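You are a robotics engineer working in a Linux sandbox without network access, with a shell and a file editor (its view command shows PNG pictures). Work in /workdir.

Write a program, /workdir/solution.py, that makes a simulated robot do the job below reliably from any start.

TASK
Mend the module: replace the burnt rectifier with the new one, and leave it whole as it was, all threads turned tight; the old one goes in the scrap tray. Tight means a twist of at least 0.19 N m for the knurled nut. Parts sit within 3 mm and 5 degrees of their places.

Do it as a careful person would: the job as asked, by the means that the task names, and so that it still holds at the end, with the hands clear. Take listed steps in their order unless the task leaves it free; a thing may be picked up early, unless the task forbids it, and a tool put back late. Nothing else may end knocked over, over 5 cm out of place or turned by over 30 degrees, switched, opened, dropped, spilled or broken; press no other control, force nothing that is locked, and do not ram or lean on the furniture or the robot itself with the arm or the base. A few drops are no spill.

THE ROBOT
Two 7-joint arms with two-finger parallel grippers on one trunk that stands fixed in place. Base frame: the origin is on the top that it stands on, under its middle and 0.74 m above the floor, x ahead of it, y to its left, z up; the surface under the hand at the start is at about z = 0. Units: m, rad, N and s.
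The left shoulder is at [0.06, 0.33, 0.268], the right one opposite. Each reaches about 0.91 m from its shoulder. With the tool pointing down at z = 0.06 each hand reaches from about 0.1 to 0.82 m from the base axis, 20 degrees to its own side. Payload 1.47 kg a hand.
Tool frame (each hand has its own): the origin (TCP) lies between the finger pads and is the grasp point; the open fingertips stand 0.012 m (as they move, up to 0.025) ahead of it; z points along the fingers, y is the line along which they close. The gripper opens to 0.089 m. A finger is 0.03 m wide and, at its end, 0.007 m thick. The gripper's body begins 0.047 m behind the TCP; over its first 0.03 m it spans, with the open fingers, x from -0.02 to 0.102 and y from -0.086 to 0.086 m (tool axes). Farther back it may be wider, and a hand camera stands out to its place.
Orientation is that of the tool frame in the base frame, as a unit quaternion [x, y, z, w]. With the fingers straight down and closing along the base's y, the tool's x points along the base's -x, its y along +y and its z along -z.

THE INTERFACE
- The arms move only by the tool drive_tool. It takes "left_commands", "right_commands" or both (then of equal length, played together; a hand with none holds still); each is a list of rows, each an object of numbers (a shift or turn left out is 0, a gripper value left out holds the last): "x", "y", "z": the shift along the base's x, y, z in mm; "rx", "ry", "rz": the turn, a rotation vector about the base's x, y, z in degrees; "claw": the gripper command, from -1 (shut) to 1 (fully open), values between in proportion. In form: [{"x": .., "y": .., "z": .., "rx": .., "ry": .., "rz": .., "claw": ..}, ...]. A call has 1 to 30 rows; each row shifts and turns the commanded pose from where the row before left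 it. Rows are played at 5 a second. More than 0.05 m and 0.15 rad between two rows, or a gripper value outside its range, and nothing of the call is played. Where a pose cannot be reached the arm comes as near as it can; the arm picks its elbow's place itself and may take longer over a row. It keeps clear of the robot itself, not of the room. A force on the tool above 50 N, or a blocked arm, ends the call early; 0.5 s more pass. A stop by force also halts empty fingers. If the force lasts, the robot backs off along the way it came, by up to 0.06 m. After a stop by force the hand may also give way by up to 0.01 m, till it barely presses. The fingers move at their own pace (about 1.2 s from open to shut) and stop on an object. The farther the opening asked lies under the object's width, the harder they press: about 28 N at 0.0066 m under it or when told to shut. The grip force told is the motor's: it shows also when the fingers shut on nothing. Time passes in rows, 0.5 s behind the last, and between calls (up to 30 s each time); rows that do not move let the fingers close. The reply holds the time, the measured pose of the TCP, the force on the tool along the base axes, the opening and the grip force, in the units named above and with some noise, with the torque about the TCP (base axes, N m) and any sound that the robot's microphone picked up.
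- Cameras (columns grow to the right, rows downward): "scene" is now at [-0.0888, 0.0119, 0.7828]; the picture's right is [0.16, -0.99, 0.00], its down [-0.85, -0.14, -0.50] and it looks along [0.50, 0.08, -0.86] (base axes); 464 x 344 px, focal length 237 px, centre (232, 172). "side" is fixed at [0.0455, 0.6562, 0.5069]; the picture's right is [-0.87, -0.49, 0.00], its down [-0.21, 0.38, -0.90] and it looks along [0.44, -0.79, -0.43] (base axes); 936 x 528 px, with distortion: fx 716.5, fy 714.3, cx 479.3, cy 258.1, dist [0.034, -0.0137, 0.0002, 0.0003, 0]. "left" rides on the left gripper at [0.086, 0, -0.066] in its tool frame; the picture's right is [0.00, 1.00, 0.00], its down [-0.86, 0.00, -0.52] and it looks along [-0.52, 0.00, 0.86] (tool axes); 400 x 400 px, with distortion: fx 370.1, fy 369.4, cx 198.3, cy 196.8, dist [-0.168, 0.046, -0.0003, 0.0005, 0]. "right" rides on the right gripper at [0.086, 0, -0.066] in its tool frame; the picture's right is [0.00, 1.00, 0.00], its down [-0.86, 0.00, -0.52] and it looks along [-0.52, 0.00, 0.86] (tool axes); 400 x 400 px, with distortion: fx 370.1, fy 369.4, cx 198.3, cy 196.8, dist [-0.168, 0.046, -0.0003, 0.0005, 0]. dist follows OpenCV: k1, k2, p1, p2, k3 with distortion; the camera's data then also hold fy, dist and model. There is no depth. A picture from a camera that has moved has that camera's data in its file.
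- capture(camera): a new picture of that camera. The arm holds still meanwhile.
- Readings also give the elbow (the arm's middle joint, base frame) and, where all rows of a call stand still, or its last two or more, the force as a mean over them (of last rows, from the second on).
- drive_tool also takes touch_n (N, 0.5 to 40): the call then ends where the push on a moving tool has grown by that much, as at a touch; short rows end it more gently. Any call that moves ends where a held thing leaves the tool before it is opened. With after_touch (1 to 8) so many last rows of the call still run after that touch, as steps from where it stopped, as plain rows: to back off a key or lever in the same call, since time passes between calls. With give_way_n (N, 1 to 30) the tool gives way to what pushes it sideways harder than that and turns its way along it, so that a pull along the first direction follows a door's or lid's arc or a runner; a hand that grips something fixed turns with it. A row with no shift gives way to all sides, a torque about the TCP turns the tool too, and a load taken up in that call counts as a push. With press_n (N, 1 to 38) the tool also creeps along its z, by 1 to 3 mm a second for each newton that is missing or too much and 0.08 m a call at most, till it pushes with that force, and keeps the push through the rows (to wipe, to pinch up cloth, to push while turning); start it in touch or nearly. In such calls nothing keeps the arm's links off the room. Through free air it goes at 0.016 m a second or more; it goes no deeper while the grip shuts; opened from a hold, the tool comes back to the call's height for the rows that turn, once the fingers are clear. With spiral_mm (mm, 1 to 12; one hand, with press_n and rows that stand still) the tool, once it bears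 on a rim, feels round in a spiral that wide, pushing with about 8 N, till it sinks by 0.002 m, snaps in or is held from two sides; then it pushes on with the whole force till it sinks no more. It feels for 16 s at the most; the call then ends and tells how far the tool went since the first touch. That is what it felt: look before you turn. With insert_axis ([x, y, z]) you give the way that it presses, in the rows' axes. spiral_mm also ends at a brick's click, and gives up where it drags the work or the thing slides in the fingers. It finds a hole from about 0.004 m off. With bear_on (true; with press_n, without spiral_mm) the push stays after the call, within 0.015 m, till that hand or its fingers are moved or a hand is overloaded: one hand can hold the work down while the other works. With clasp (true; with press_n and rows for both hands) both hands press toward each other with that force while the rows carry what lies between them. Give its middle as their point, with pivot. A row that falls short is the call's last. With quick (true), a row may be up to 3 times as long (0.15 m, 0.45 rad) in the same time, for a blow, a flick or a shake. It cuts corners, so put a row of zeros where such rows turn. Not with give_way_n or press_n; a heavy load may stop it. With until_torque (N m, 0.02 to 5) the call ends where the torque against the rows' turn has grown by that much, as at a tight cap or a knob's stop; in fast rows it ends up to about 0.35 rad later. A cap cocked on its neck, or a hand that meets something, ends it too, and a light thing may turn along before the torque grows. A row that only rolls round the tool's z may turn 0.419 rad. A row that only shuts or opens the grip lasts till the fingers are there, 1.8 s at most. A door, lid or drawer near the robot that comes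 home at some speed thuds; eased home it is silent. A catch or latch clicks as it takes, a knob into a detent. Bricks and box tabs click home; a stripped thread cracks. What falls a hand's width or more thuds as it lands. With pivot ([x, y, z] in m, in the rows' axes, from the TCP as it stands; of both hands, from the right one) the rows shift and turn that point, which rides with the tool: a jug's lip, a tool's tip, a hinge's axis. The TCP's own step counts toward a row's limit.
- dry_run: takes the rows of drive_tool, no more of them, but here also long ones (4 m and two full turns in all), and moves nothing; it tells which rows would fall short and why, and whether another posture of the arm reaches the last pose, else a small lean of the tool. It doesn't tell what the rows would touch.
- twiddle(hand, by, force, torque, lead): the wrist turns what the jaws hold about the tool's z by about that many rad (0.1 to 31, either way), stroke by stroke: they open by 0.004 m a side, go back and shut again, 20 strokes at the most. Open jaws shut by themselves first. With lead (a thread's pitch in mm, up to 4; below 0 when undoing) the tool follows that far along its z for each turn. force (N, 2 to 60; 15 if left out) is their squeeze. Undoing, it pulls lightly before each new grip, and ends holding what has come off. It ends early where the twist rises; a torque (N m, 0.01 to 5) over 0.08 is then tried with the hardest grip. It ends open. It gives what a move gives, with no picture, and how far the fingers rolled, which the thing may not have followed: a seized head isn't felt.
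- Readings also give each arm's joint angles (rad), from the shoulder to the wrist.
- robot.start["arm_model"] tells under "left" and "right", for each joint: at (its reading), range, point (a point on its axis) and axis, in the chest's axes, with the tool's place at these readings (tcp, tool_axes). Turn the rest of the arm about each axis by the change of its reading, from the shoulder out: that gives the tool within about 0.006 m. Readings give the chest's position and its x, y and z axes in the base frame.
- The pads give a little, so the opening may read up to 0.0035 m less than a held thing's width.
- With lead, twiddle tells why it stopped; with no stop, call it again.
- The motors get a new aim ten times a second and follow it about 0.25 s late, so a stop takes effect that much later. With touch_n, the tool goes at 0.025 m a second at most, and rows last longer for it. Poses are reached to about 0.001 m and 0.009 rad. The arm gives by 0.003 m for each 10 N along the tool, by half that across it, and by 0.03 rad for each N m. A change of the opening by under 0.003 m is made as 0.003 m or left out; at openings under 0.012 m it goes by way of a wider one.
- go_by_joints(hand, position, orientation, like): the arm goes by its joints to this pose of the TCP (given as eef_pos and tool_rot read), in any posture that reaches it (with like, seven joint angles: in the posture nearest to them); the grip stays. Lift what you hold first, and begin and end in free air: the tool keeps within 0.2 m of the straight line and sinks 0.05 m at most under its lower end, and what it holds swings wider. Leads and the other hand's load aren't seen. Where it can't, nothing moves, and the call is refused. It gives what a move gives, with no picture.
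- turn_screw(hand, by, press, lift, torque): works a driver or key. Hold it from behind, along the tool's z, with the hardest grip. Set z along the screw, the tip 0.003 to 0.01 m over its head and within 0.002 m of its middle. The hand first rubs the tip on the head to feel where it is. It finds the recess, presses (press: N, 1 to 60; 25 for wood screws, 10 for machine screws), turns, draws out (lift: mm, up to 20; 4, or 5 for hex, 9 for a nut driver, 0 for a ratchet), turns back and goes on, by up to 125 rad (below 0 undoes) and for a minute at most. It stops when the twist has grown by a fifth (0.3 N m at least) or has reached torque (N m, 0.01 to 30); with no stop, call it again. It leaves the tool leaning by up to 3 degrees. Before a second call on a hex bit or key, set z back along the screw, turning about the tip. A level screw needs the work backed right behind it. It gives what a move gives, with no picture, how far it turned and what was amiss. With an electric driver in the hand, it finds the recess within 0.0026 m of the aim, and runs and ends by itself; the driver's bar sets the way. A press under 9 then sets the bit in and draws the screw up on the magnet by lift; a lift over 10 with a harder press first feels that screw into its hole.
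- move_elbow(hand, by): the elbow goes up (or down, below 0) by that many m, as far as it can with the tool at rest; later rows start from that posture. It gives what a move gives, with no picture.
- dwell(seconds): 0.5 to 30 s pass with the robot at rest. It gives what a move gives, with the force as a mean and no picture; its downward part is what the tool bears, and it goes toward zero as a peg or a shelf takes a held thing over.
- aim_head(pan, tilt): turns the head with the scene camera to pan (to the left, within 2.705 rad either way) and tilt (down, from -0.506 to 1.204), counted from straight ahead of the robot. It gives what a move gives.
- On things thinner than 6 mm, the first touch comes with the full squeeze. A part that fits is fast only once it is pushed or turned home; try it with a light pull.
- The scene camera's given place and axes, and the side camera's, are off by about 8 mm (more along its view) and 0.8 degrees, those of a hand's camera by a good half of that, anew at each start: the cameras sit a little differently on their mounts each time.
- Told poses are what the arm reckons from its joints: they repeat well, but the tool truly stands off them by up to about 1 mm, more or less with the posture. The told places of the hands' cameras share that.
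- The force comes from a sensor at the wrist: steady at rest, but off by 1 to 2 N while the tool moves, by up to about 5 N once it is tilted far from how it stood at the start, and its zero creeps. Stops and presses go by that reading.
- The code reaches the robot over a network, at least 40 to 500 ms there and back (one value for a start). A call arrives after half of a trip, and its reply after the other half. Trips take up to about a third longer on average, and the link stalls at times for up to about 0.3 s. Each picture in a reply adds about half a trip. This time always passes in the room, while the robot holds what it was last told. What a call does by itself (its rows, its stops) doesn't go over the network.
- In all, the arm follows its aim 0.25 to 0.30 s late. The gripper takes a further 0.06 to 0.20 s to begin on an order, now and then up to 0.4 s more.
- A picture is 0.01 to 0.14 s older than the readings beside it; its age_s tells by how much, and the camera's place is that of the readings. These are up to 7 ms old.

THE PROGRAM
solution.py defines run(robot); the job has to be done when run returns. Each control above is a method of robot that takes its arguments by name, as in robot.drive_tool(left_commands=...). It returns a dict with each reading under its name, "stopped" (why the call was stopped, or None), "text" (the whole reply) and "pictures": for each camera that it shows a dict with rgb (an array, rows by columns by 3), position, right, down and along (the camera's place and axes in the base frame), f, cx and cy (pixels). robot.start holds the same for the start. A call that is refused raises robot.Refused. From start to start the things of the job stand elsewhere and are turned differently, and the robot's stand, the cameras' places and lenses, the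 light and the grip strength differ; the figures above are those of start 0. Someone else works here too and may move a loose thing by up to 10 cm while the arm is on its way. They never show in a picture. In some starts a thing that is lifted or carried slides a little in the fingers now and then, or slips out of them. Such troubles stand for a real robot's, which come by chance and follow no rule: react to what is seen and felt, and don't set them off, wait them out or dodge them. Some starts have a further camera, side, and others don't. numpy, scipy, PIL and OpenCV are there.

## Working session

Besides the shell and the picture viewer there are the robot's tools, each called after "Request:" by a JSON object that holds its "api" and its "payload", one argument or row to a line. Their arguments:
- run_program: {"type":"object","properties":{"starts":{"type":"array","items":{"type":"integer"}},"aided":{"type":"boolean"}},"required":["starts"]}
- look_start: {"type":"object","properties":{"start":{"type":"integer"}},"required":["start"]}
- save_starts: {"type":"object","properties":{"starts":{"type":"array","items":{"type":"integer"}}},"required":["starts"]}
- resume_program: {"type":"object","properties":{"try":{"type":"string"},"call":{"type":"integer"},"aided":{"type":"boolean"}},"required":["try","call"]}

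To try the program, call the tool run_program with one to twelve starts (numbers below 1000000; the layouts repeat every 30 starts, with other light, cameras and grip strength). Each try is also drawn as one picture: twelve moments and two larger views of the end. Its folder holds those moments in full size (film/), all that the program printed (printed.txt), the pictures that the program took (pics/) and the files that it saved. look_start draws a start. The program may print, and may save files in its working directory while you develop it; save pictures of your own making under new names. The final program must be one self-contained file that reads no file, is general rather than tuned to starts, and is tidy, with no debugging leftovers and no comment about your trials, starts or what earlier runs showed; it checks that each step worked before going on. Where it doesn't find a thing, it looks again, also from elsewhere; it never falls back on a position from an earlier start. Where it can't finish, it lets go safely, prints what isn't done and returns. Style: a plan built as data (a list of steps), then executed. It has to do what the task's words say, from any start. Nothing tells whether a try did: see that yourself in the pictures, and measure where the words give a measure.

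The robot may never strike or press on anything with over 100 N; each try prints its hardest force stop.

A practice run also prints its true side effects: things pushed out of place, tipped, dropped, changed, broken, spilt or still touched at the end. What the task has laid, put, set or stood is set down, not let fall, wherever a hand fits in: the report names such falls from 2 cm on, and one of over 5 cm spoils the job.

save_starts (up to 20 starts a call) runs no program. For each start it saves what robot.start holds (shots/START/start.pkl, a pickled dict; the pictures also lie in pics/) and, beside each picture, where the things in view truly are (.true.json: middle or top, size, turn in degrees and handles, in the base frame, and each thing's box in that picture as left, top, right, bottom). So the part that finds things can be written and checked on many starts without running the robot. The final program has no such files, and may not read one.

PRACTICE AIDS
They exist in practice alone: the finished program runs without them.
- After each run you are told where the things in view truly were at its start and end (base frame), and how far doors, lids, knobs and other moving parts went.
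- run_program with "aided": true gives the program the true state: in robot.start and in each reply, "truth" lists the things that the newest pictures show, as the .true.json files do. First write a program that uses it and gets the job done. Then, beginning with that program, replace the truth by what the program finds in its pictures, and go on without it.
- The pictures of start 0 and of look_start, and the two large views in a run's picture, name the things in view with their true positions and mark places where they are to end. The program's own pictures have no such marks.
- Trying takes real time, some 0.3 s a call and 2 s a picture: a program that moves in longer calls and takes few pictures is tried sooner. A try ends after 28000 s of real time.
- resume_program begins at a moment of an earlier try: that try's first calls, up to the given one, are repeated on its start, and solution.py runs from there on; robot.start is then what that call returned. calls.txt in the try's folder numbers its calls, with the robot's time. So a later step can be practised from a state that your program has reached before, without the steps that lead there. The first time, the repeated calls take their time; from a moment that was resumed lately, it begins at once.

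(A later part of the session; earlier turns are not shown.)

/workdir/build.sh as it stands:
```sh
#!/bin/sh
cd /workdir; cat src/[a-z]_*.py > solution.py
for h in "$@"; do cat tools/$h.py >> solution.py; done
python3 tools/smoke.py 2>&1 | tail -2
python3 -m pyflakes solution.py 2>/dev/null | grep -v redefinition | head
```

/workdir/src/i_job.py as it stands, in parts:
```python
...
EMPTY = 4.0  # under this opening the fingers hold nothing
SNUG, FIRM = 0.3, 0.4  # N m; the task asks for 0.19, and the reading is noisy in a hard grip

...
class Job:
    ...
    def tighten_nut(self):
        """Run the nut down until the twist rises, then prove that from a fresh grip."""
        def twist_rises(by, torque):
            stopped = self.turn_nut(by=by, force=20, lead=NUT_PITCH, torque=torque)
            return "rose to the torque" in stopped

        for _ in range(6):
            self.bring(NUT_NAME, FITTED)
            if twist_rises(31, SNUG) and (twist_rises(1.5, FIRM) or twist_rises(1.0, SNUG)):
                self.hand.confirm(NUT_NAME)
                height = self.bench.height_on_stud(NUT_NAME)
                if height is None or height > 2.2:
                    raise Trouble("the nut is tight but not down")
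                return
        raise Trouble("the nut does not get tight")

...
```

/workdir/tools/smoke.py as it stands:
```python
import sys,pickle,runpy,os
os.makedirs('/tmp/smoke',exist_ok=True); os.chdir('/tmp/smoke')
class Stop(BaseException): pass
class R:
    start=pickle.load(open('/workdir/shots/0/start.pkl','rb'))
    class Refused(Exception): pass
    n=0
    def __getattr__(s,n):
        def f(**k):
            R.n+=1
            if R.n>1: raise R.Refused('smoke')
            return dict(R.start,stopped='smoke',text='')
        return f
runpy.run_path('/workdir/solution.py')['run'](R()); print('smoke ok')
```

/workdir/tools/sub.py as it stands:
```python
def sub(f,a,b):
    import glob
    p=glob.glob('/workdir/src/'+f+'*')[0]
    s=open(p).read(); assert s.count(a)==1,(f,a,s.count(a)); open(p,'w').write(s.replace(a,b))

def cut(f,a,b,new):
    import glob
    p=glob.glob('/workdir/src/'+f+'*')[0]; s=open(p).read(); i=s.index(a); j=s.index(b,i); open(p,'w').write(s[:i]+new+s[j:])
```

```bash
cd /workdir && ls runs | sed 's/_start.*//' | sort | uniq -c | tr '\n' ' '; echo; for d in runs/021_* runs/026_* runs/029_* runs/030_*; do echo "## $d"; grep -E "twiddle.*torque" $d/log.txt | sed -E "s/ F \[.*\] w/ w/; s/'force': 20, 'lead': 0.8, //" | cut -c1-150; done
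```

```text
      1 003       1 004       1 005       1 006       1 007       6 008       2 009      12 010       1 011       1 012       6 013       1 014       4 015       4 016       3 017       4 018       4 019       4 020       6 021       1 022       1 023       1 024       1 025       4 026       6 029       4 030       1 031       1 032 
## runs/021_start13
  #243 twiddle {'by': 31, 'torque': 0.3} t570 [413.7  29.1 110.8] w38.7 18.5 
  #251 twiddle {'by': 31, 'torque': 0.3} t649 [413.5  29.2 107.9] w37.5 18.5 
  #260 twiddle {'by': 31, 'torque': 0.3} t681 [412.2  30.4 107.8] w39.5 1.728 the twist at the wrist rose to the torque asked for
## runs/021_start14
  #236 twiddle {'by': 31, 'torque': 0.3} t602 [362.6 -20.2 112.3] w38.9 18.326 
  #243 twiddle {'by': 31, 'torque': 0.3} t678 [363.4 -19.9 108.3] w37.4 18.326 
  #250 twiddle {'by': 31, 'torque': 0.3} t707 [362.7 -19.7 107.1] w39.2 2.059 the twist at the wrist rose to the torque asked for
## runs/021_start19
  #232 twiddle {'by': 31, 'torque': 0.3} t560 [413.5 -20.9 110.2] w38.7 18.326 
  #240 twiddle {'by': 31, 'torque': 0.3} t638 [412.3 -19.9 110.1] w38.4 18.326 
  #248 twiddle {'by': 31, 'torque': 0.3} t666 [412.2 -19.6 109.8] w37.2 1.449 the twist at the wrist rose to the torque asked for
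## runs/021_start21
  #181 twiddle {'by': 31, 'torque': 0.3} t504 [362.4 -70.1 109.9] w38.9 18.326 
  #189 twiddle {'by': 31, 'torque': 0.3} t581 [362.5 -69.9 109.9] w37.2 18.326 
  #196 twiddle {'by': 31, 'torque': 0.3} t609 [362.4 -70.1 106.5] w39.2 2.077 the twist at the wrist rose to the torque asked for
## runs/021_start22
  #188 twiddle {'by': 31, 'torque': 0.3} t524 [412.6 -20.  112.6] w38.3 18.5 
  #197 twiddle {'by': 31, 'torque': 0.3} t603 [412.6 -19.4 109.3] w38.3 18.5 
  #204 twiddle {'by': 31, 'torque': 0.3} t634 [412.9 -19.7 108.5] w37.3 1.728 the twist at the wrist rose to the torque asked for
## runs/021_start29
  #181 twiddle {'by': 31, 'torque': 0.3} t499 [412.1 -21.3 110.7] w38.9 18.5 
  #189 twiddle {'by': 31, 'torque': 0.3} t578 [412.3 -21.1 110.4] w37.3 18.5 
  #197 twiddle {'by': 31, 'torque': 0.3} t607 [412.4 -20.8 109.6] w39.3 1.728 the twist at the wrist rose to the torque asked for
## runs/026_start13
  #184 twiddle {'by': 31, 'torque': 0.3} t533 [414.1  29.5 111.4] w38.7 19.024 
  #194 twiddle {'by': 31, 'torque': 0.3} t620 [412.7  29.7 108. ] w38.7 19.024 
  #203 twiddle {'by': 31, 'torque': 0.3} t657 [414.   30.  107.6] w39.5 0.925 the twist at the wrist rose to the torque asked for
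  #212 twiddle {'by': 1.5, 'torque': 0.4} t681 [413.1  29.5 109.8] w36.5 0.017 the twist at the wrist rose to the torque asked for
## runs/026_start23
  #208 twiddle {'by': 31, 'torque': 0.3} t544 [263.4  29.9 112.8] w38.3 18.326 
  #216 twiddle {'by': 31, 'torque': 0.3} t622 [263.3  29.2 109. ] w38.9 18.326 
  #225 twiddle {'by': 31, 'torque': 0.3} t652 [262.8  30.  109.9] w36.4 1.449 the twist at the wrist rose to the torque asked for
  #232 twiddle {'by': 1.5, 'torque': 0.4} t676 [261.8  29.2 109.2] w38.3 0.175 the twist at the wrist rose to the torque asked for
## runs/026_start24
  #183 twiddle {'by': 31, 'torque': 0.3} t522 [362.3 -70.5 112.8] w38.9 18.326 
  #193 twiddle {'by': 31, 'torque': 0.3} t601 [363.1 -70.1 107.7] w37.2 18.326 
  #201 twiddle {'by': 31, 'torque': 0.3} t632 [363.1 -69.8 106.6] w38.4 2.094 the twist at the wrist rose to the torque asked for
  #208 twiddle {'by': 1.5, 'torque': 0.4} t650 [362.1 -68.9 108.8] w39.6 1.501 
  #217 twiddle {'by': 1.0, 'torque': 0.3} t679 [362.  -70.3 108.5] w39.1 0.803 the twist at the wrist rose to the torque asked for
## runs/026_start27
  #190 twiddle {'by': 31, 'torque': 0.3} t551 [262.7 -19.8 111. ] w38.4 18.326 
  #199 twiddle {'by': 31, 'torque': 0.3} t630 [262.9 -19.4 106.7] w37.2 18.5 
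  #209 twiddle {'by': 31, 'torque': 0.3} t662 [263.3 -19.9 107.4] w38.8 1.222 the twist at the wrist rose to the torque asked for
  #216 twiddle {'by': 1.5, 'torque': 0.4} t686 [263.  -19.6 109.9] w39.2 0.367 the twist at the wrist rose to the torque asked for
## runs/029_start508
  #206 twiddle {'by': 31, 'torque': 0.3} t575 [377.4 -75.5 112. ] w38.8 18.326 
  #214 twiddle {'by': 31, 'torque': 0.3} t653 [377.4 -76.  108.3] w37.2 18.326 
  #221 twiddle {'by': 31, 'torque': 0.3} t683 [377.1 -75.7 107.7] w39.1 2.094 the twist at the wrist rose to the torque asked for
  #228 twiddle {'by': 1.5, 'torque': 0.4} t710 [375.8 -76.  109. ] w39.1 0.942 the twist at the wrist rose to the torque asked for
## runs/029_start509
  #183 twiddle {'by': 31, 'torque': 0.3} t535 [414.8 -20.2 109.9] w38.7 18.5 
  #192 twiddle {'by': 31, 'torque': 0.3} t615 [413.8 -21.1 108.8] w37.1 18.5 
  #200 twiddle {'by': 31, 'torque': 0.3} t648 [413.6 -20.9 108.9] w39.2 2.025 the twist at the wrist rose to the torque asked for
  #207 twiddle {'by': 1.5, 'torque': 0.4} t672 [414.1 -19.8 108.6] w39.2 0.349 the twist at the wrist rose to the torque asked for
## runs/029_start512
  #177 twiddle {'by': 31, 'torque': 0.3} t489 [363.7 -19.3 109.4] w37.2 18.326 
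  #186 twiddle {'by': 31, 'torque': 0.3} t568 [363.4 -19.9 107.6] w38.4 18.326 
  #193 twiddle {'by': 31, 'torque': 0.3} t597 [362.1 -19.2 108.6] w39.3 2.217 the twist at the wrist rose to the torque asked for
  #201 twiddle {'by': 1.5, 'torque': 0.4} t625 [363.3 -19.7 108.7] w38.4 1.274 the twist at the wrist rose to the torque asked for
## runs/029_start517
  #267 twiddle {'by': 31, 'torque': 0.3} t705 [313.6  29.4 109.9] w38.8 18.326 
  #274 twiddle {'by': 31, 'torque': 0.3} t783 [312.4  29.4 107.4] w37.2 18.326 
  #282 twiddle {'by': 31, 'torque': 0.3} t814 [311.8  29.9 109.2] w38.4 2.094 the twist at the wrist rose to the torque asked for
  #290 twiddle {'by': 1.5, 'torque': 0.4} t839 [312.2  29.5 109.2] w39.2 0.367 the twist at the wrist rose to the torque asked for
## runs/029_start520
  #183 twiddle {'by': 31, 'torque': 0.3} t509 [263.6 -19.9 110.9] w36.5 18.5 
  #193 twiddle {'by': 31, 'torque': 0.3} t590 [262.5 -19.5 108.3] w38.8 18.5 
  #203 twiddle {'by': 31, 'torque': 0.3} t620 [262.8 -19.7 109. ] w37.2 1.484 the twist at the wrist rose to the torque asked for
  #210 twiddle {'by': 1.5, 'torque': 0.4} t643 [262.6 -20.5 110.2] w36.5 0.017 the twist at the wrist rose to the torque asked for
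## runs/029_start535
  #183 twiddle {'by': 31, 'torque': 0.3} t572 [312.5 -20.2 110.7] w37.2 18.326 
  #193 twiddle {'by': 31, 'torque': 0.3} t656 [312.5 -20.  109.6] w38.9 18.326 
  #200 twiddle {'by': 31, 'torque': 0.3} t687 [311.8 -19.4 109.5] w39.1 2.199 the twist at the wrist rose to the torque asked for
  #207 twiddle {'by': 1.5, 'torque': 0.4} t715 [312.1 -19.9 106.5] w38.4 0.628 the twist at the wrist rose to the torque asked for
## runs/030_start511
  #846 twiddle {'by': 31, 'torque': 0.3} t1703 [312.9  29.4 110.9] w38.9 18.326 
  #854 twiddle {'by': 31, 'torque': 0.3} t1782 [312.7  29.  107.7] w37.3 18.326 
  #861 twiddle {'by': 31, 'torque': 0.3} t1814 [313.  30. 109.] w39.3 2.094 the twist at the wrist rose to the torque asked for
  #868 twiddle {'by': 1.5, 'torque': 0.4} t1839 [312.9  29.9 108.6] w39.3 0.192 the twist at the wrist rose to the torque asked for
## runs/030_start514
  #968 twiddle {'by': 31, 'torque': 0.3} t1635 [263.1 -20.9 111.3] w38.8 18.5 
  #978 twiddle {'by': 31, 'torque': 0.3} t1714 [262.8 -19.8 109.3] w37.2 18.5 
  #987 twiddle {'by': 31, 'torque': 0.3} t1755 [263.1 -19.8 109.5] w39.2 2.845 the twist at the wrist rose to the torque asked for
  #994 twiddle {'by': 1.5, 'torque': 0.4} t1779 [261.4 -20.7 107.4] w39.2 0.995 the twist at the wrist rose to the torque asked for
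## runs/030_start522
## runs/030_start529
  #863 twiddle {'by': 31, 'torque': 0.3} t1438 [412.5 -19.9 112.6] w38.9 18.326 
  #872 twiddle {'by': 31, 'torque': 0.3} t1517 [412.7 -21.6 110.8] w37.3 18.326 
  #880 twiddle {'by': 31, 'torque': 0.3} t1547 [412.5 -20.7 109.4] w39.3 1.937 the twist at the wrist rose to the torque asked for
  #887 twiddle {'by': 1.5, 'torque': 0.4} t1571 [412.5 -20.8 108.8] w39.3 0.367 the twist at the wrist rose to the torque asked for
```

```bash
cd /workdir && python3 - <<'E'
exec(open('/workdir/tools/sub.py').read())
sub('i_','SNUG, FIRM = 0.3, 0.4','SNUG, FIRM = 0.26, 0.4')
sub('i_','twist_rises(1.0, SNUG)','twist_rises(1.5, SNUG)')
E
awk 'length>100' src/*.py; ./build.sh hook; rm -f log.txt; cp -r src backup/src_w6
```

```text
Not done: move the left arm out of the way; find the module; find the scrap tray; find the new rectifier; undo the nut; set the nut aside; set the link board aside; put the burnt rectifier in the scrap tray; fit the new rectifier, red corner to red dot; fit the link board; set the nut on the stud; tighten the nut; check that the link board sits square; check that the burnt rectifier is in the tray
smoke ok
```

Request:
{"api": "run_program", "payload": {
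  "starts": [24,540,541,542],
  "aided": true
}}

```text
start 24: the program ran to its end; ended at 692 s after 234 calls; force stops 0; side effects: none; picture: runs/033_start24/film.png
truly, at the start (base frame, m): new rectifier middle [0.309, -0.232, 0.026], turned 16.0 degrees; link board middle [0.363, -0.07, 0.071], turned -90.0 degrees; knurled nut middle [0.363, -0.07, 0.08], turned -90.0 degrees; burnt rectifier middle [0.363, -0.07, 0.063], turned -90.0 degrees; scrap tray top [0.403, 0.095, 0.019], turned -90.0 degrees; scrap tray middle [0.403, 0.095, 0.029], turned -90.0 degrees; heat sink middle [0.363, -0.07, 0.047], turned -90.0 degrees; leaflet middle [0.614, -0.07, 0.148], turned -90.0 degrees; rework pallet middle [0.443, -0.07, 0.016], turned -90.0 degrees
truly, at the end (base frame, m): new rectifier middle [0.363, -0.07, 0.063], turned -89.0 degrees; link board middle [0.363, -0.07, 0.071], turned -89.0 degrees; knurled nut middle [0.363, -0.07, 0.08], turned -94.0 degrees; burnt rectifier middle [0.403, 0.098, 0.03], turned -80.0 degrees; scrap tray top [0.403, 0.095, 0.019], turned -90.0 degrees; heat sink middle [0.363, -0.07, 0.047], turned -89.0 degrees; rework pallet middle [0.443, -0.07, 0.016], turned -90.0 degrees; leaflet middle [0.614, -0.07, 0.148], turned -90.0 degrees; blue plug middle [0.332, 0.635, 0.007], turned -90.0 degrees; scrap tray middle [0.403, 0.095, 0.029], turned -90.0 degrees; yellow plug middle [0.332, 0.705, 0.007], turned -90.0 degrees
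The module is mended.

start 540: the program ran to its end; ended at 716 s after 219 calls; force stops 0; side effects: none; picture: runs/033_start540/film.png
truly, at the start (base frame, m): new rectifier middle [0.369, -0.113, 0.026], turned -96.0 degrees; link board middle [0.313, -0.02, 0.071], turned -90.0 degrees; knurled nut middle [0.313, -0.02, 0.08], turned -90.0 degrees; burnt rectifier middle [0.313, -0.02, 0.063], turned -90.0 degrees; scrap tray top [0.353, 0.145, 0.019], turned -90.0 degrees; scrap tray middle [0.353, 0.145, 0.029], turned -90.0 degrees; leaflet middle [0.564, -0.02, 0.148], turned -90.0 degrees; heat sink middle [0.313, -0.02, 0.047], turned -90.0 degrees; rework pallet middle [0.393, -0.02, 0.016], turned -90.0 degrees
truly, at the end (base frame, m): new rectifier middle [0.313, -0.02, 0.063], turned -90.0 degrees; link board middle [0.313, -0.021, 0.071], turned -90.0 degrees; knurled nut middle [0.313, -0.02, 0.08], turned -101.0 degrees; burnt rectifier middle [0.354, 0.146, 0.03], turned -80.0 degrees; scrap tray top [0.353, 0.145, 0.019], turned -90.0 degrees; heat sink middle [0.313, -0.02, 0.047], turned -89.0 degrees; rework pallet middle [0.393, -0.02, 0.016], turned -90.0 degrees; leaflet middle [0.564, -0.02, 0.148], turned -90.0 degrees; blue plug middle [0.282, 0.685, 0.007], turned -90.0 degrees; scrap tray middle [0.353, 0.145, 0.029], turned -90.0 degrees
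The module is mended.

start 541: the program ran to its end; ended at 650 s after 223 calls; force stops 0; side effects: none; picture: runs/033_start541/film.png
truly, at the start (base frame, m): new rectifier middle [0.317, -0.212, 0.02], turned -51.0 degrees; link board middle [0.313, 0.03, 0.071], turned -90.0 degrees; knurled nut middle [0.313, 0.03, 0.08], turned -90.0 degrees; burnt rectifier middle [0.313, 0.03, 0.063], turned -90.0 degrees; scrap tray top [0.353, 0.195, 0.019], turned -90.0 degrees; scrap tray middle [0.353, 0.195, 0.029], turned -90.0 degrees; heat sink middle [0.313, 0.03, 0.047], turned -90.0 degrees; leaflet middle [0.564, 0.03, 0.148], turned -90.0 degrees; rework pallet middle [0.393, 0.03, 0.016], turned -90.0 degrees
truly, at the end (base frame, m): new rectifier middle [0.313, 0.03, 0.063], turned -90.0 degrees; link board middle [0.313, 0.031, 0.071], turned -90.0 degrees; knurled nut middle [0.313, 0.03, 0.08], turned -124.0 degrees; burnt rectifier middle [0.352, 0.198, 0.03], turned -80.0 degrees; scrap tray top [0.353, 0.195, 0.019], turned -90.0 degrees; heat sink middle [0.313, 0.03, 0.047], turned -89.0 degrees; rework pallet middle [0.393, 0.03, 0.016], turned -90.0 degrees; leaflet middle [0.564, 0.03, 0.148], turned -90.0 degrees; scrap tray middle [0.353, 0.195, 0.029], turned -90.0 degrees; blue plug middle [0.282, 0.735, 0.007], turned -90.0 degrees
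The module is mended.

start 542: the program ran to its end; ended at 703 s after 232 calls; force stops 0; side effects: none; picture: runs/033_start542/film.png
truly, at the start (base frame, m): new rectifier middle [0.435, -0.025, 0.026], turned 164.0 degrees; link board middle [0.363, -0.02, 0.071], turned -90.0 degrees; knurled nut middle [0.363, -0.02, 0.08], turned -90.0 degrees; burnt rectifier middle [0.363, -0.02, 0.063], turned -90.0 degrees; scrap tray top [0.403, 0.145, 0.019], turned -90.0 degrees; heat sink middle [0.363, -0.02, 0.047], turned -90.0 degrees; scrap tray middle [0.403, 0.145, 0.029], turned -90.0 degrees; leaflet middle [0.614, -0.02, 0.148], turned -90.0 degrees; rework pallet middle [0.443, -0.02, 0.016], turned -90.0 degrees
truly, at the end (base frame, m): new rectifier middle [0.363, -0.02, 0.063], turned -90.0 degrees; link board middle [0.363, -0.019, 0.071], turned -90.0 degrees; knurled nut middle [0.363, -0.02, 0.08], turned -111.0 degrees; burnt rectifier middle [0.403, 0.146, 0.03], turned -80.0 degrees; scrap tray top [0.403, 0.145, 0.019], turned -90.0 degrees; heat sink middle [0.363, -0.02, 0.047], turned -90.0 degrees; rework pallet middle [0.443, -0.02, 0.016], turned -90.0 degrees; leaflet middle [0.614, -0.02, 0.148], turned -90.0 degrees; blue plug middle [0.332, 0.685, 0.007], turned -90.0 degrees; scrap tray middle [0.403, 0.145, 0.029], turned -90.0 degrees
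The module is mended.
```

```bash
cd /workdir && for d in runs/033_*; do echo "## $d"; grep -E "^!!|SHORT|HEARD|elbow" $d/log.txt | cut -c1-160; grep -E "twiddle.*torque" $d/log.txt | tail -3| sed -E "s/ F \[.*\] w/ w/; s/'force': 20, 'lead': 0.8, //" | cut -c1-150; done; cat tools/x_stress.py | head -60
```

```text
## runs/033_start24
!! The module is mended.
elbow [-0.0562 -0.5399  0.479   0.4011] [ 0.2001 -0.1999  0.566  52.8879] pics 44 calls 234
  #203 twiddle {'by': 31, 'torque': 0.26} t624 [363.5 -70.2 108.5] w37.2 18.326 
  #211 twiddle {'by': 31, 'torque': 0.26} t653 [362.9 -69.3 106.5] w39.1 1.1 the twist at the wrist rose to the torque asked for
  #218 twiddle {'by': 1.5, 'torque': 0.4} t677 [362.3 -70.2 107.7] w38.4 0.175 the twist at the wrist rose to the torque asked for
## runs/033_start540
!! The module is mended.
elbow [-0.0569 -0.41    0.4879  0.1146] [ 0.2072 -0.1709  0.5661 37.4742] pics 43 calls 219
  #188 twiddle {'by': 31, 'torque': 0.26} t641 [313.3 -20.3 109.2] w38.7 18.326 
  #196 twiddle {'by': 31, 'torque': 0.26} t670 [313.1 -19.9 108.7] w38.7 1.449 the twist at the wrist rose to the torque asked for
  #203 twiddle {'by': 1.5, 'torque': 0.4} t698 [312.3 -20.4 109.6] w39.2 1.012 the twist at the wrist rose to the torque asked for
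## runs/033_start541
!! The module is mended.
elbow [-0.061  -0.4049  0.4489  0.    ] [ 0.206  -0.1442  0.5663 44.0064] pics 44 calls 223
  #190 twiddle {'by': 31, 'torque': 0.26} t582 [312.6  30.1 111.2] w37.1 18.326 
  #198 twiddle {'by': 31, 'torque': 0.26} t610 [312.8  30.3 110. ] w39.1 1.449 the twist at the wrist rose to the torque asked for
  #207 twiddle {'by': 1.5, 'torque': 0.4} t636 [313.7  30.2 109.2] w38.3 0.192 the twist at the wrist rose to the torque asked for
## runs/033_start542
!! The module is mended.
elbow [-0.0599 -0.3971  0.4649  0.4011] [ 0.2241 -0.1561  0.566  39.7089] pics 45 calls 232
  #199 twiddle {'by': 31, 'torque': 0.26} t632 [362.7 -20.1 109. ] w38.4 18.326 
  #209 twiddle {'by': 31, 'torque': 0.26} t663 [363.1 -20.2 110. ] w39.1 2.339 the twist at the wrist rose to the torque asked for
  #216 twiddle {'by': 1.5, 'torque': 0.4} t690 [361.9 -20.  108.8] w38.4 1.274 the twist at the wrist rose to the torque asked for


# ---- practice only: drop parts round the module on purpose to exercise the recoveries
import random as _rnd
_rnd.seed(int(_time.time()*1000))
_wrap(Bench,'way_out',lambda r,b,n:_log(' SLIDE',n,_p(b.where[n]),np.round(r)))
_DEAD=set(); _TILT=0.25
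def _drop(job,name):
    job.find(name)
    if not job.holds(name):
        move=job.choose(name,ASIDE); job.take(name,move)
    arm,hand,b=job.arm,job.hand,job.bench
    for _ in range(50):
        a,r=_rnd.uniform(150,390),_rnd.uniform(5,95)
        p=carry(b.sink@pose(rz=a),[r,0,_rnd.uniform(66,80)])
        lean=_rnd.uniform(-40,40) if _rnd.random()<_TILT else 0
        tool=arm.upright_at(p,_rnd.uniform(-120,120))@pose(ry=lean)
        tool=raised(tool,p[2]-carry(tool@hand.load.pose,PARTS[name].shape.corners)[:,2].min())
        if hand.is_free(raised(tool,8),arm.opening+12) and arm.reaches(tool): break
    hand.travel(tool); v=_rnd.choice([0,8,20])*carry(pose(rz=a),[1,0,0])*_rnd.choice([-1,1]); v=dict(x=v[0],y=v[1])
    arm.drive([{**v,**arm.claw(arm.opening+14)},v,v,{},{}]); arm.aim=arm.tool
    _log('DROP',name,'r%.0f a%.0f lean%.0f'%(r,a,lean))
def _stress(job,names,count):
    for i in range(count):
        live=[n for n in names if n not in _DEAD]
        if not live: break
        name=live[i%len(live)]; c0=_CALLS[0]
        try: _drop(job,name)
        except Exception as e: _log('harness',repr(e)); attempt(job,RECOVER); continue
        attempt(job,RECOVER)
        if name==OLD_NAME: ok=carry_out(job,SCRAP)
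        else: ok=carry_out(job,Step('aside '+name,Job.bring,(name,ASIDE)))
        _log('RESULT',name,ok,_CALLS[0]-c0)
        if not ok: _DEAD.add(name)
def _s(*n): return Step('stress',_stress,n)
PLAN=PREPARE+OPEN+[SCRAP,_s([NEW_NAME,NUT_NAME,BOARD_NAME,OLD_NAME],12)]+CLOSE
_print0=print
def print(*a,**k):
    if str(a[0]).startswith(('Not done','The module')): _print0(str(a[0])[:70])
    else: _log('!!',*a)
```

View /workdir/runs/033_start542/film.png

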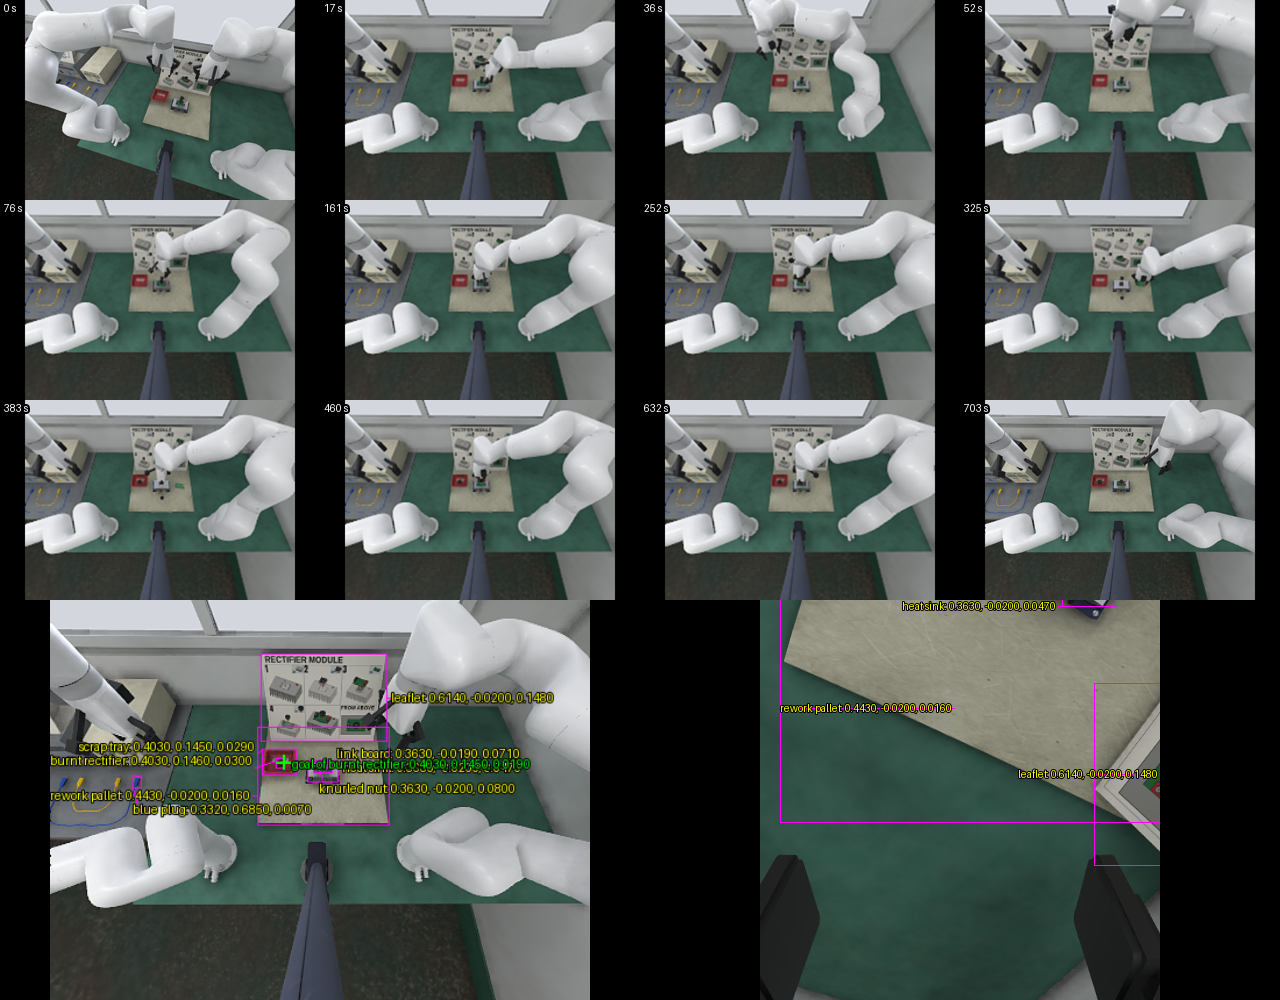

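```bash
cd /workdir && ./build.sh && rm -f log.txt && grep -nE "truth|open\(|pickle|start [0-9]|trial|practice" solution.py; tail -5 solution.py; md5sum solution.py; cp solution.py backup/solution_clean_1.py
```

```text
Not done: move the left arm out of the way; find the module; find the scrap tray; find the new rectifier; undo the nut; set the nut aside; set the link board aside; put the burnt rectifier in the scrap tray; fit the new rectifier, red corner to red dot; fit the link board; set the nut on the stud; tighten the nut; check that the link board sits square; check that the burnt rectifier is in the tray
smoke ok
        remaining = remaining + [LEAVE]
    if remaining:
        print("Not done: " + "; ".join(step.words for step in remaining))
    else:
        print("The module is mended.")
056bc2155926c546305b04ec51a4fcf1  solution.py
```

Request:
{"api": "run_program", "payload": {
  "starts": [1203,1234,1265,1296,1327,1358,1389,1420,1451,1482]
}}

```text
start 1203: the program ran to its end; ended at 671 s after 224 calls; force stops 0; side effects: none; picture: runs/034_start1203/film.png
truly, at the start (base frame, m): new rectifier middle [0.168, -0.05, 0.026], turned 159.0 degrees; link board middle [0.263, 0.03, 0.071], turned -90.0 degrees; knurled nut middle [0.263, 0.03, 0.08], turned -90.0 degrees; burnt rectifier middle [0.263, 0.03, 0.063], turned -90.0 degrees; scrap tray top [0.303, 0.195, 0.019], turned -90.0 degrees; scrap tray middle [0.303, 0.195, 0.029], turned -90.0 degrees; leaflet middle [0.514, 0.03, 0.148], turned -90.0 degrees; heat sink middle [0.263, 0.03, 0.047], turned -90.0 degrees; rework pallet middle [0.343, 0.03, 0.016], turned -90.0 degrees
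truly, at the end (base frame, m): new rectifier middle [0.263, 0.03, 0.063], turned -90.0 degrees; link board middle [0.263, 0.03, 0.071], turned -89.0 degrees; knurled nut middle [0.263, 0.03, 0.08], turned -111.0 degrees; burnt rectifier middle [0.304, 0.197, 0.03], turned -80.0 degrees; scrap tray top [0.303, 0.195, 0.019], turned -90.0 degrees; heat sink middle [0.263, 0.03, 0.047], turned -90.0 degrees; leaflet middle [0.514, 0.03, 0.148], turned -90.0 degrees; rework pallet middle [0.343, 0.03, 0.016], turned -90.0 degrees; scrap tray middle [0.303, 0.195, 0.029], turned -90.0 degrees; blue plug middle [0.232, 0.735, 0.007], turned -90.0 degrees
The module is mended.

start 1234: the program ran to its end; ended at 715 s after 231 calls; force stops 0; side effects: none; picture: runs/034_start1234/film.png
truly, at the start (base frame, m): new rectifier middle [0.329, -0.016, 0.026], turned -66.0 degrees; link board middle [0.263, -0.02, 0.071], turned -90.0 degrees; knurled nut middle [0.263, -0.02, 0.08], turned -90.0 degrees; burnt rectifier middle [0.263, -0.02, 0.063], turned -90.0 degrees; scrap tray top [0.303, 0.145, 0.019], turned -90.0 degrees; leaflet middle [0.514, -0.02, 0.148], turned -90.0 degrees; scrap tray middle [0.303, 0.145, 0.029], turned -90.0 degrees; heat sink middle [0.263, -0.02, 0.047], turned -90.0 degrees; rework pallet middle [0.343, -0.02, 0.016], turned -90.0 degrees
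truly, at the end (base frame, m): new rectifier middle [0.263, -0.019, 0.063], turned -90.0 degrees; link board middle [0.263, -0.019, 0.071], turned -90.0 degrees; knurled nut middle [0.263, -0.02, 0.08], turned -106.0 degrees; burnt rectifier middle [0.304, 0.148, 0.03], turned -80.0 degrees; scrap tray top [0.303, 0.145, 0.019], turned -90.0 degrees; heat sink middle [0.263, -0.02, 0.047], turned -90.0 degrees; leaflet middle [0.514, -0.02, 0.148], turned -90.0 degrees; rework pallet middle [0.343, -0.02, 0.016], turned -90.0 degrees; blue plug middle [0.232, 0.685, 0.007], turned -90.0 degrees; scrap tray middle [0.303, 0.145, 0.029], turned -90.0 degrees; test meter middle [0.462, 0.72, 0.07], turned -90.0 degrees
The module is mended.

start 1265: the program ran to its end; ended at 687 s after 246 calls; force stops 0; side effects: none; picture: runs/034_start1265/film.png
truly, at the start (base frame, m): new rectifier middle [0.402, -0.116, 0.026], turned 153.0 degrees; link board middle [0.313, -0.02, 0.071], turned -90.0 degrees; knurled nut middle [0.313, -0.02, 0.08], turned -90.0 degrees; burnt rectifier middle [0.313, -0.02, 0.063], turned -90.0 degrees; scrap tray top [0.353, 0.145, 0.019], turned -90.0 degrees; scrap tray middle [0.353, 0.145, 0.029], turned -90.0 degrees; leaflet middle [0.564, -0.02, 0.148], turned -90.0 degrees; heat sink middle [0.313, -0.02, 0.047], turned -90.0 degrees; rework pallet middle [0.393, -0.02, 0.016], turned -90.0 degrees
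truly, at the end (base frame, m): new rectifier middle [0.313, -0.02, 0.063], turned -89.0 degrees; link board middle [0.313, -0.019, 0.071], turned -89.0 degrees; knurled nut middle [0.313, -0.02, 0.08], turned -104.0 degrees; burnt rectifier middle [0.352, 0.146, 0.03], turned -80.0 degrees; scrap tray top [0.353, 0.145, 0.019], turned -90.0 degrees; heat sink middle [0.313, -0.02, 0.047], turned -89.0 degrees; rework pallet middle [0.393, -0.02, 0.016], turned -90.0 degrees; leaflet middle [0.564, -0.02, 0.148], turned -90.0 degrees; blue plug middle [0.282, 0.685, 0.007], turned -90.0 degrees; scrap tray middle [0.353, 0.145, 0.029], turned -90.0 degrees
Trying to fit the new rectifier, red corner to red dot: the arm stopped: stopped in row 6 (right hand): the held thing left the tool; the commanded pose is now the measured one.
The new rectifier slipped out of the fingers.
The module is mended.

start 1296: the program ran to its end; ended at 700 s after 270 calls; force stops 0; side effects: none; picture: runs/034_start1296/film.png
truly, at the start (base frame, m): new rectifier middle [0.322, -0.11, 0.026], turned -80.0 degrees; link board middle [0.363, 0.03, 0.071], turned -90.0 degrees; knurled nut middle [0.363, 0.03, 0.08], turned -90.0 degrees; burnt rectifier middle [0.363, 0.03, 0.063], turned -90.0 degrees; scrap tray top [0.403, 0.195, 0.019], turned -90.0 degrees; heat sink middle [0.363, 0.03, 0.047], turned -90.0 degrees; scrap tray middle [0.403, 0.195, 0.029], turned -90.0 degrees; rework pallet middle [0.443, 0.03, 0.016], turned -90.0 degrees; leaflet middle [0.614, 0.03, 0.148], turned -90.0 degrees
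truly, at the end (base frame, m): new rectifier middle [0.363, 0.03, 0.063], turned -89.0 degrees; link board middle [0.364, 0.031, 0.071], turned -89.0 degrees; knurled nut middle [0.363, 0.03, 0.08], turned -75.0 degrees; burnt rectifier middle [0.404, 0.196, 0.03], turned -80.0 degrees; scrap tray top [0.403, 0.195, 0.019], turned -90.0 degrees; heat sink middle [0.363, 0.03, 0.047], turned -89.0 degrees; rework pallet middle [0.443, 0.03, 0.016], turned -90.0 degrees; scrap tray middle [0.403, 0.195, 0.029], turned -90.0 degrees; leaflet middle [0.614, 0.03, 0.148], turned -90.0 degrees
Trying to fit the link board: the fingers did not close on the link board as they should.
The module is mended.

start 1327: the program ran to its end; ended at 737 s after 245 calls; force stops 0; side effects: none; picture: runs/034_start1327/film.png
truly, at the start (base frame, m): new rectifier middle [0.309, -0.217, 0.011], turned 12.0 degrees; link board middle [0.313, 0.03, 0.071], turned -90.0 degrees; knurled nut middle [0.313, 0.03, 0.08], turned -90.0 degrees; burnt rectifier middle [0.313, 0.03, 0.063], turned -90.0 degrees; scrap tray top [0.353, 0.195, 0.019], turned -90.0 degrees; leaflet middle [0.564, 0.03, 0.148], turned -90.0 degrees; heat sink middle [0.313, 0.03, 0.047], turned -90.0 degrees; rework pallet middle [0.393, 0.03, 0.016], turned -90.0 degrees; scrap tray middle [0.353, 0.195, 0.029], turned -90.0 degrees
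truly, at the end (base frame, m): new rectifier middle [0.313, 0.03, 0.063], turned -90.0 degrees; link board middle [0.313, 0.03, 0.071], turned -90.0 degrees; knurled nut middle [0.313, 0.03, 0.08], turned -123.0 degrees; burnt rectifier middle [0.352, 0.197, 0.03], turned -80.0 degrees; scrap tray top [0.353, 0.195, 0.019], turned -90.0 degrees; heat sink middle [0.313, 0.03, 0.047], turned -89.0 degrees; rework pallet middle [0.393, 0.03, 0.016], turned -90.0 degrees; leaflet middle [0.564, 0.03, 0.148], turned -90.0 degrees; scrap tray middle [0.353, 0.195, 0.029], turned -90.0 degrees; blue plug middle [0.282, 0.735, 0.007], turned -90.0 degrees
Trying to fit the link board: the link board had moved.
The module is mended.

start 1358: the program ran to its end; ended at 681 s after 219 calls; force stops 0; side effects: none; picture: runs/034_start1358/film.png
truly, at the start (base frame, m): new rectifier middle [0.181, -0.135, 0.026], turned -125.0 degrees; link board middle [0.263, 0.03, 0.071], turned -90.0 degrees; knurled nut middle [0.263, 0.03, 0.08], turned -90.0 degrees; burnt rectifier middle [0.263, 0.03, 0.063], turned -90.0 degrees; scrap tray top [0.303, 0.195, 0.019], turned -90.0 degrees; leaflet middle [0.514, 0.03, 0.148], turned -90.0 degrees; scrap tray middle [0.303, 0.195, 0.029], turned -90.0 degrees; heat sink middle [0.263, 0.03, 0.047], turned -90.0 degrees; rework pallet middle [0.343, 0.03, 0.016], turned -90.0 degrees
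truly, at the end (base frame, m): new rectifier middle [0.263, 0.03, 0.063], turned -90.0 degrees; link board middle [0.263, 0.03, 0.071], turned -90.0 degrees; knurled nut middle [0.263, 0.03, 0.08], turned -109.0 degrees; burnt rectifier middle [0.302, 0.198, 0.03], turned -80.0 degrees; scrap tray top [0.303, 0.195, 0.019], turned -90.0 degrees; heat sink middle [0.263, 0.03, 0.047], turned -89.0 degrees; leaflet middle [0.514, 0.03, 0.148], turned -90.0 degrees; rework pallet middle [0.343, 0.03, 0.016], turned -90.0 degrees; scrap tray middle [0.303, 0.195, 0.029], turned -90.0 degrees; blue plug middle [0.232, 0.735, 0.007], turned -90.0 degrees
The module is mended.

start 1389: the program ran to its end; ended at 698 s after 232 calls; force stops 0; side effects: none; picture: runs/034_start1389/film.png
truly, at the start (base frame, m): new rectifier middle [0.18, -0.152, 0.026], turned -33.0 degrees; link board middle [0.263, 0.03, 0.071], turned -90.0 degrees; knurled nut middle [0.263, 0.03, 0.08], turned -90.0 degrees; burnt rectifier middle [0.263, 0.03, 0.063], turned -90.0 degrees; scrap tray top [0.303, 0.195, 0.019], turned -90.0 degrees; leaflet middle [0.514, 0.03, 0.148], turned -90.0 degrees; scrap tray middle [0.303, 0.195, 0.029], turned -90.0 degrees; rework pallet middle [0.343, 0.03, 0.016], turned -90.0 degrees; heat sink middle [0.263, 0.03, 0.047], turned -90.0 degrees
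truly, at the end (base frame, m): new rectifier middle [0.263, 0.029, 0.063], turned -90.0 degrees; link board middle [0.262, 0.029, 0.071], turned -92.0 degrees; knurled nut middle [0.263, 0.03, 0.08], turned -116.0 degrees; burnt rectifier middle [0.304, 0.197, 0.03], turned -81.0 degrees; scrap tray top [0.303, 0.195, 0.019], turned -90.0 degrees; heat sink middle [0.263, 0.03, 0.047], turned -90.0 degrees; leaflet middle [0.514, 0.03, 0.148], turned -90.0 degrees; rework pallet middle [0.343, 0.03, 0.016], turned -90.0 degrees; scrap tray middle [0.303, 0.195, 0.029], turned -90.0 degrees; blue plug middle [0.232, 0.735, 0.007], turned -90.0 degrees
The module is mended.

start 1420: the program ran to its end; ended at 727 s after 267 calls; force stops 0; side effects: none; picture: runs/034_start1420/film.png
truly, at the start (base frame, m): new rectifier middle [0.308, -0.182, 0.026], turned 99.0 degrees; link board middle [0.263, -0.02, 0.071], turned -90.0 degrees; knurled nut middle [0.263, -0.02, 0.08], turned -90.0 degrees; burnt rectifier middle [0.263, -0.02, 0.063], turned -90.0 degrees; scrap tray top [0.303, 0.145, 0.019], turned -90.0 degrees; leaflet middle [0.514, -0.02, 0.148], turned -90.0 degrees; scrap tray middle [0.303, 0.145, 0.029], turned -90.0 degrees; heat sink middle [0.263, -0.02, 0.047], turned -90.0 degrees; rework pallet middle [0.343, -0.02, 0.016], turned -90.0 degrees
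truly, at the end (base frame, m): new rectifier middle [0.263, -0.021, 0.063], turned -90.0 degrees; link board middle [0.263, -0.02, 0.071], turned -90.0 degrees; knurled nut middle [0.263, -0.02, 0.08], turned 70.0 degrees; burnt rectifier middle [0.304, 0.145, 0.03], turned -80.0 degrees; scrap tray top [0.303, 0.145, 0.019], turned -90.0 degrees; heat sink middle [0.263, -0.02, 0.047], turned -90.0 degrees; leaflet middle [0.514, -0.02, 0.148], turned -90.0 degrees; rework pallet middle [0.343, -0.02, 0.016], turned -90.0 degrees; blue plug middle [0.232, 0.685, 0.007], turned -90.0 degrees; scrap tray middle [0.303, 0.145, 0.029], turned -90.0 degrees; test meter middle [0.462, 0.72, 0.07], turned -90.0 degrees
Trying to set the nut on the stud: the knurled nut had moved.
The module is mended.

start 1451: the program ran to its end; ended at 738 s after 257 calls; force stops 0; side effects: none; picture: runs/034_start1451/film.png
truly, at the start (base frame, m): new rectifier middle [0.4, -0.173, 0.026], turned 82.0 degrees; link board middle [0.313, -0.02, 0.071], turned -90.0 degrees; knurled nut middle [0.313, -0.02, 0.08], turned -90.0 degrees; burnt rectifier middle [0.313, -0.02, 0.063], turned -90.0 degrees; scrap tray top [0.353, 0.145, 0.019], turned -90.0 degrees; scrap tray middle [0.353, 0.145, 0.029], turned -90.0 degrees; heat sink middle [0.313, -0.02, 0.047], turned -90.0 degrees; leaflet middle [0.564, -0.02, 0.148], turned -90.0 degrees; rework pallet middle [0.393, -0.02, 0.016], turned -90.0 degrees
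truly, at the end (base frame, m): new rectifier middle [0.313, -0.02, 0.063], turned -90.0 degrees; link board middle [0.313, -0.021, 0.071], turned -90.0 degrees; knurled nut middle [0.313, -0.02, 0.08], turned -99.0 degrees; burnt rectifier middle [0.353, 0.148, 0.03], turned -80.0 degrees; scrap tray top [0.353, 0.145, 0.019], turned -90.0 degrees; heat sink middle [0.313, -0.02, 0.047], turned -89.0 degrees; rework pallet middle [0.393, -0.02, 0.016], turned -90.0 degrees; leaflet middle [0.564, -0.02, 0.148], turned -90.0 degrees; blue plug middle [0.282, 0.685, 0.007], turned -90.0 degrees; scrap tray middle [0.353, 0.145, 0.029], turned -90.0 degrees
Trying to fit the new rectifier, red corner to red dot: the new rectifier had moved.
The module is mended.

start 1482: the program ran to its end; ended at 675 s after 243 calls; force stops 0; side effects: none; picture: runs/034_start1482/film.png
truly, at the start (base frame, m): new rectifier middle [0.393, -0.042, 0.026], turned 30.0 degrees; link board middle [0.313, -0.02, 0.071], turned -90.0 degrees; knurled nut middle [0.313, -0.02, 0.08], turned -90.0 degrees; burnt rectifier middle [0.313, -0.02, 0.063], turned -90.0 degrees; scrap tray top [0.353, 0.145, 0.019], turned -90.0 degrees; heat sink middle [0.313, -0.02, 0.047], turned -90.0 degrees; leaflet middle [0.564, -0.02, 0.148], turned -90.0 degrees; scrap tray middle [0.353, 0.145, 0.029], turned -90.0 degrees; rework pallet middle [0.393, -0.02, 0.016], turned -90.0 degrees
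truly, at the end (base frame, m): new rectifier middle [0.313, -0.02, 0.063], turned -89.0 degrees; link board middle [0.314, -0.02, 0.071], turned -89.0 degrees; knurled nut middle [0.313, -0.02, 0.08], turned -103.0 degrees; burnt rectifier middle [0.353, 0.148, 0.03], turned -80.0 degrees; scrap tray top [0.353, 0.145, 0.019], turned -90.0 degrees; heat sink middle [0.313, -0.02, 0.047], turned -89.0 degrees; rework pallet middle [0.393, -0.02, 0.016], turned -90.0 degrees; leaflet middle [0.564, -0.02, 0.148], turned -90.0 degrees; scrap tray middle [0.353, 0.145, 0.029], turned -90.0 degrees
Trying to fit the link board: the link board had moved.
The module is mended.
```

```bash
cd /workdir; md5sum solution.py; ls runs/034_start1420; head -5 runs/034_start1420/calls.txt | cut -c1-300; for d in runs/034_*; do echo "## $d"; grep -E "twiddle" $d/calls.txt | cut -c1-220; done
```

```text
056bc2155926c546305b04ec51a4fcf1  solution.py
calls.txt
film
film.png
pics
printed.txt
solution.py
1 2.8 s drive_tool
2 4.3 s aim_head
3 4.4 s capture
4 8.7 s drive_tool
5 10.3 s go_by_joints
## runs/034_start1203
52 141.2 s twiddle
60 221.5 s twiddle
70 274.7 s twiddle
184 524.9 s twiddle
191 601.1 s twiddle
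201 632.4 s twiddle
208 656.5 s twiddle
## runs/034_start1234
55 158.6 s twiddle
65 246.0 s twiddle
73 298.0 s twiddle
185 550.2 s twiddle
196 635.9 s twiddle
206 670.0 s twiddle
214 696.2 s twiddle
## runs/034_start1265
44 128.7 s twiddle
53 211.2 s twiddle
60 260.8 s twiddle
203 533.3 s twiddle
211 611.6 s twiddle
222 646.3 s twiddle
230 672.8 s twiddle
## runs/034_start1296
55 139.3 s twiddle
66 223.5 s twiddle
75 275.5 s twiddle
230 555.2 s twiddle
238 633.1 s twiddle
247 662.2 s twiddle
254 686.0 s twiddle
## runs/034_start1327
54 166.7 s twiddle
65 253.2 s twiddle
75 308.4 s twiddle
202 579.5 s twiddle
212 662.2 s twiddle
220 692.4 s twiddle
229 720.2 s twiddle
## runs/034_start1358
48 144.7 s twiddle
55 225.3 s twiddle
64 277.7 s twiddle
174 522.0 s twiddle
182 602.4 s twiddle
194 637.1 s twiddle
202 662.8 s twiddle
## runs/034_start1389
52 143.6 s twiddle
60 223.7 s twiddle
72 279.0 s twiddle
189 547.1 s twiddle
200 628.9 s twiddle
208 657.6 s twiddle
216 682.9 s twiddle
## runs/034_start1420
46 128.4 s twiddle
54 208.5 s twiddle
62 257.5 s twiddle
224 577.8 s twiddle
233 657.1 s twiddle
242 688.0 s twiddle
251 712.5 s twiddle
## runs/034_start1451
58 156.1 s twiddle
66 238.1 s twiddle
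74 289.4 s twiddle
214 578.6 s twiddle
224 660.6 s twiddle
234 693.3 s twiddle
241 721.6 s twiddle
## runs/034_start1482
47 135.5 s twiddle
55 216.5 s twiddle
63 266.3 s twiddle
202 525.0 s twiddle
212 605.0 s twiddle
220 634.0 s twiddle
227 661.5 s twiddle
```

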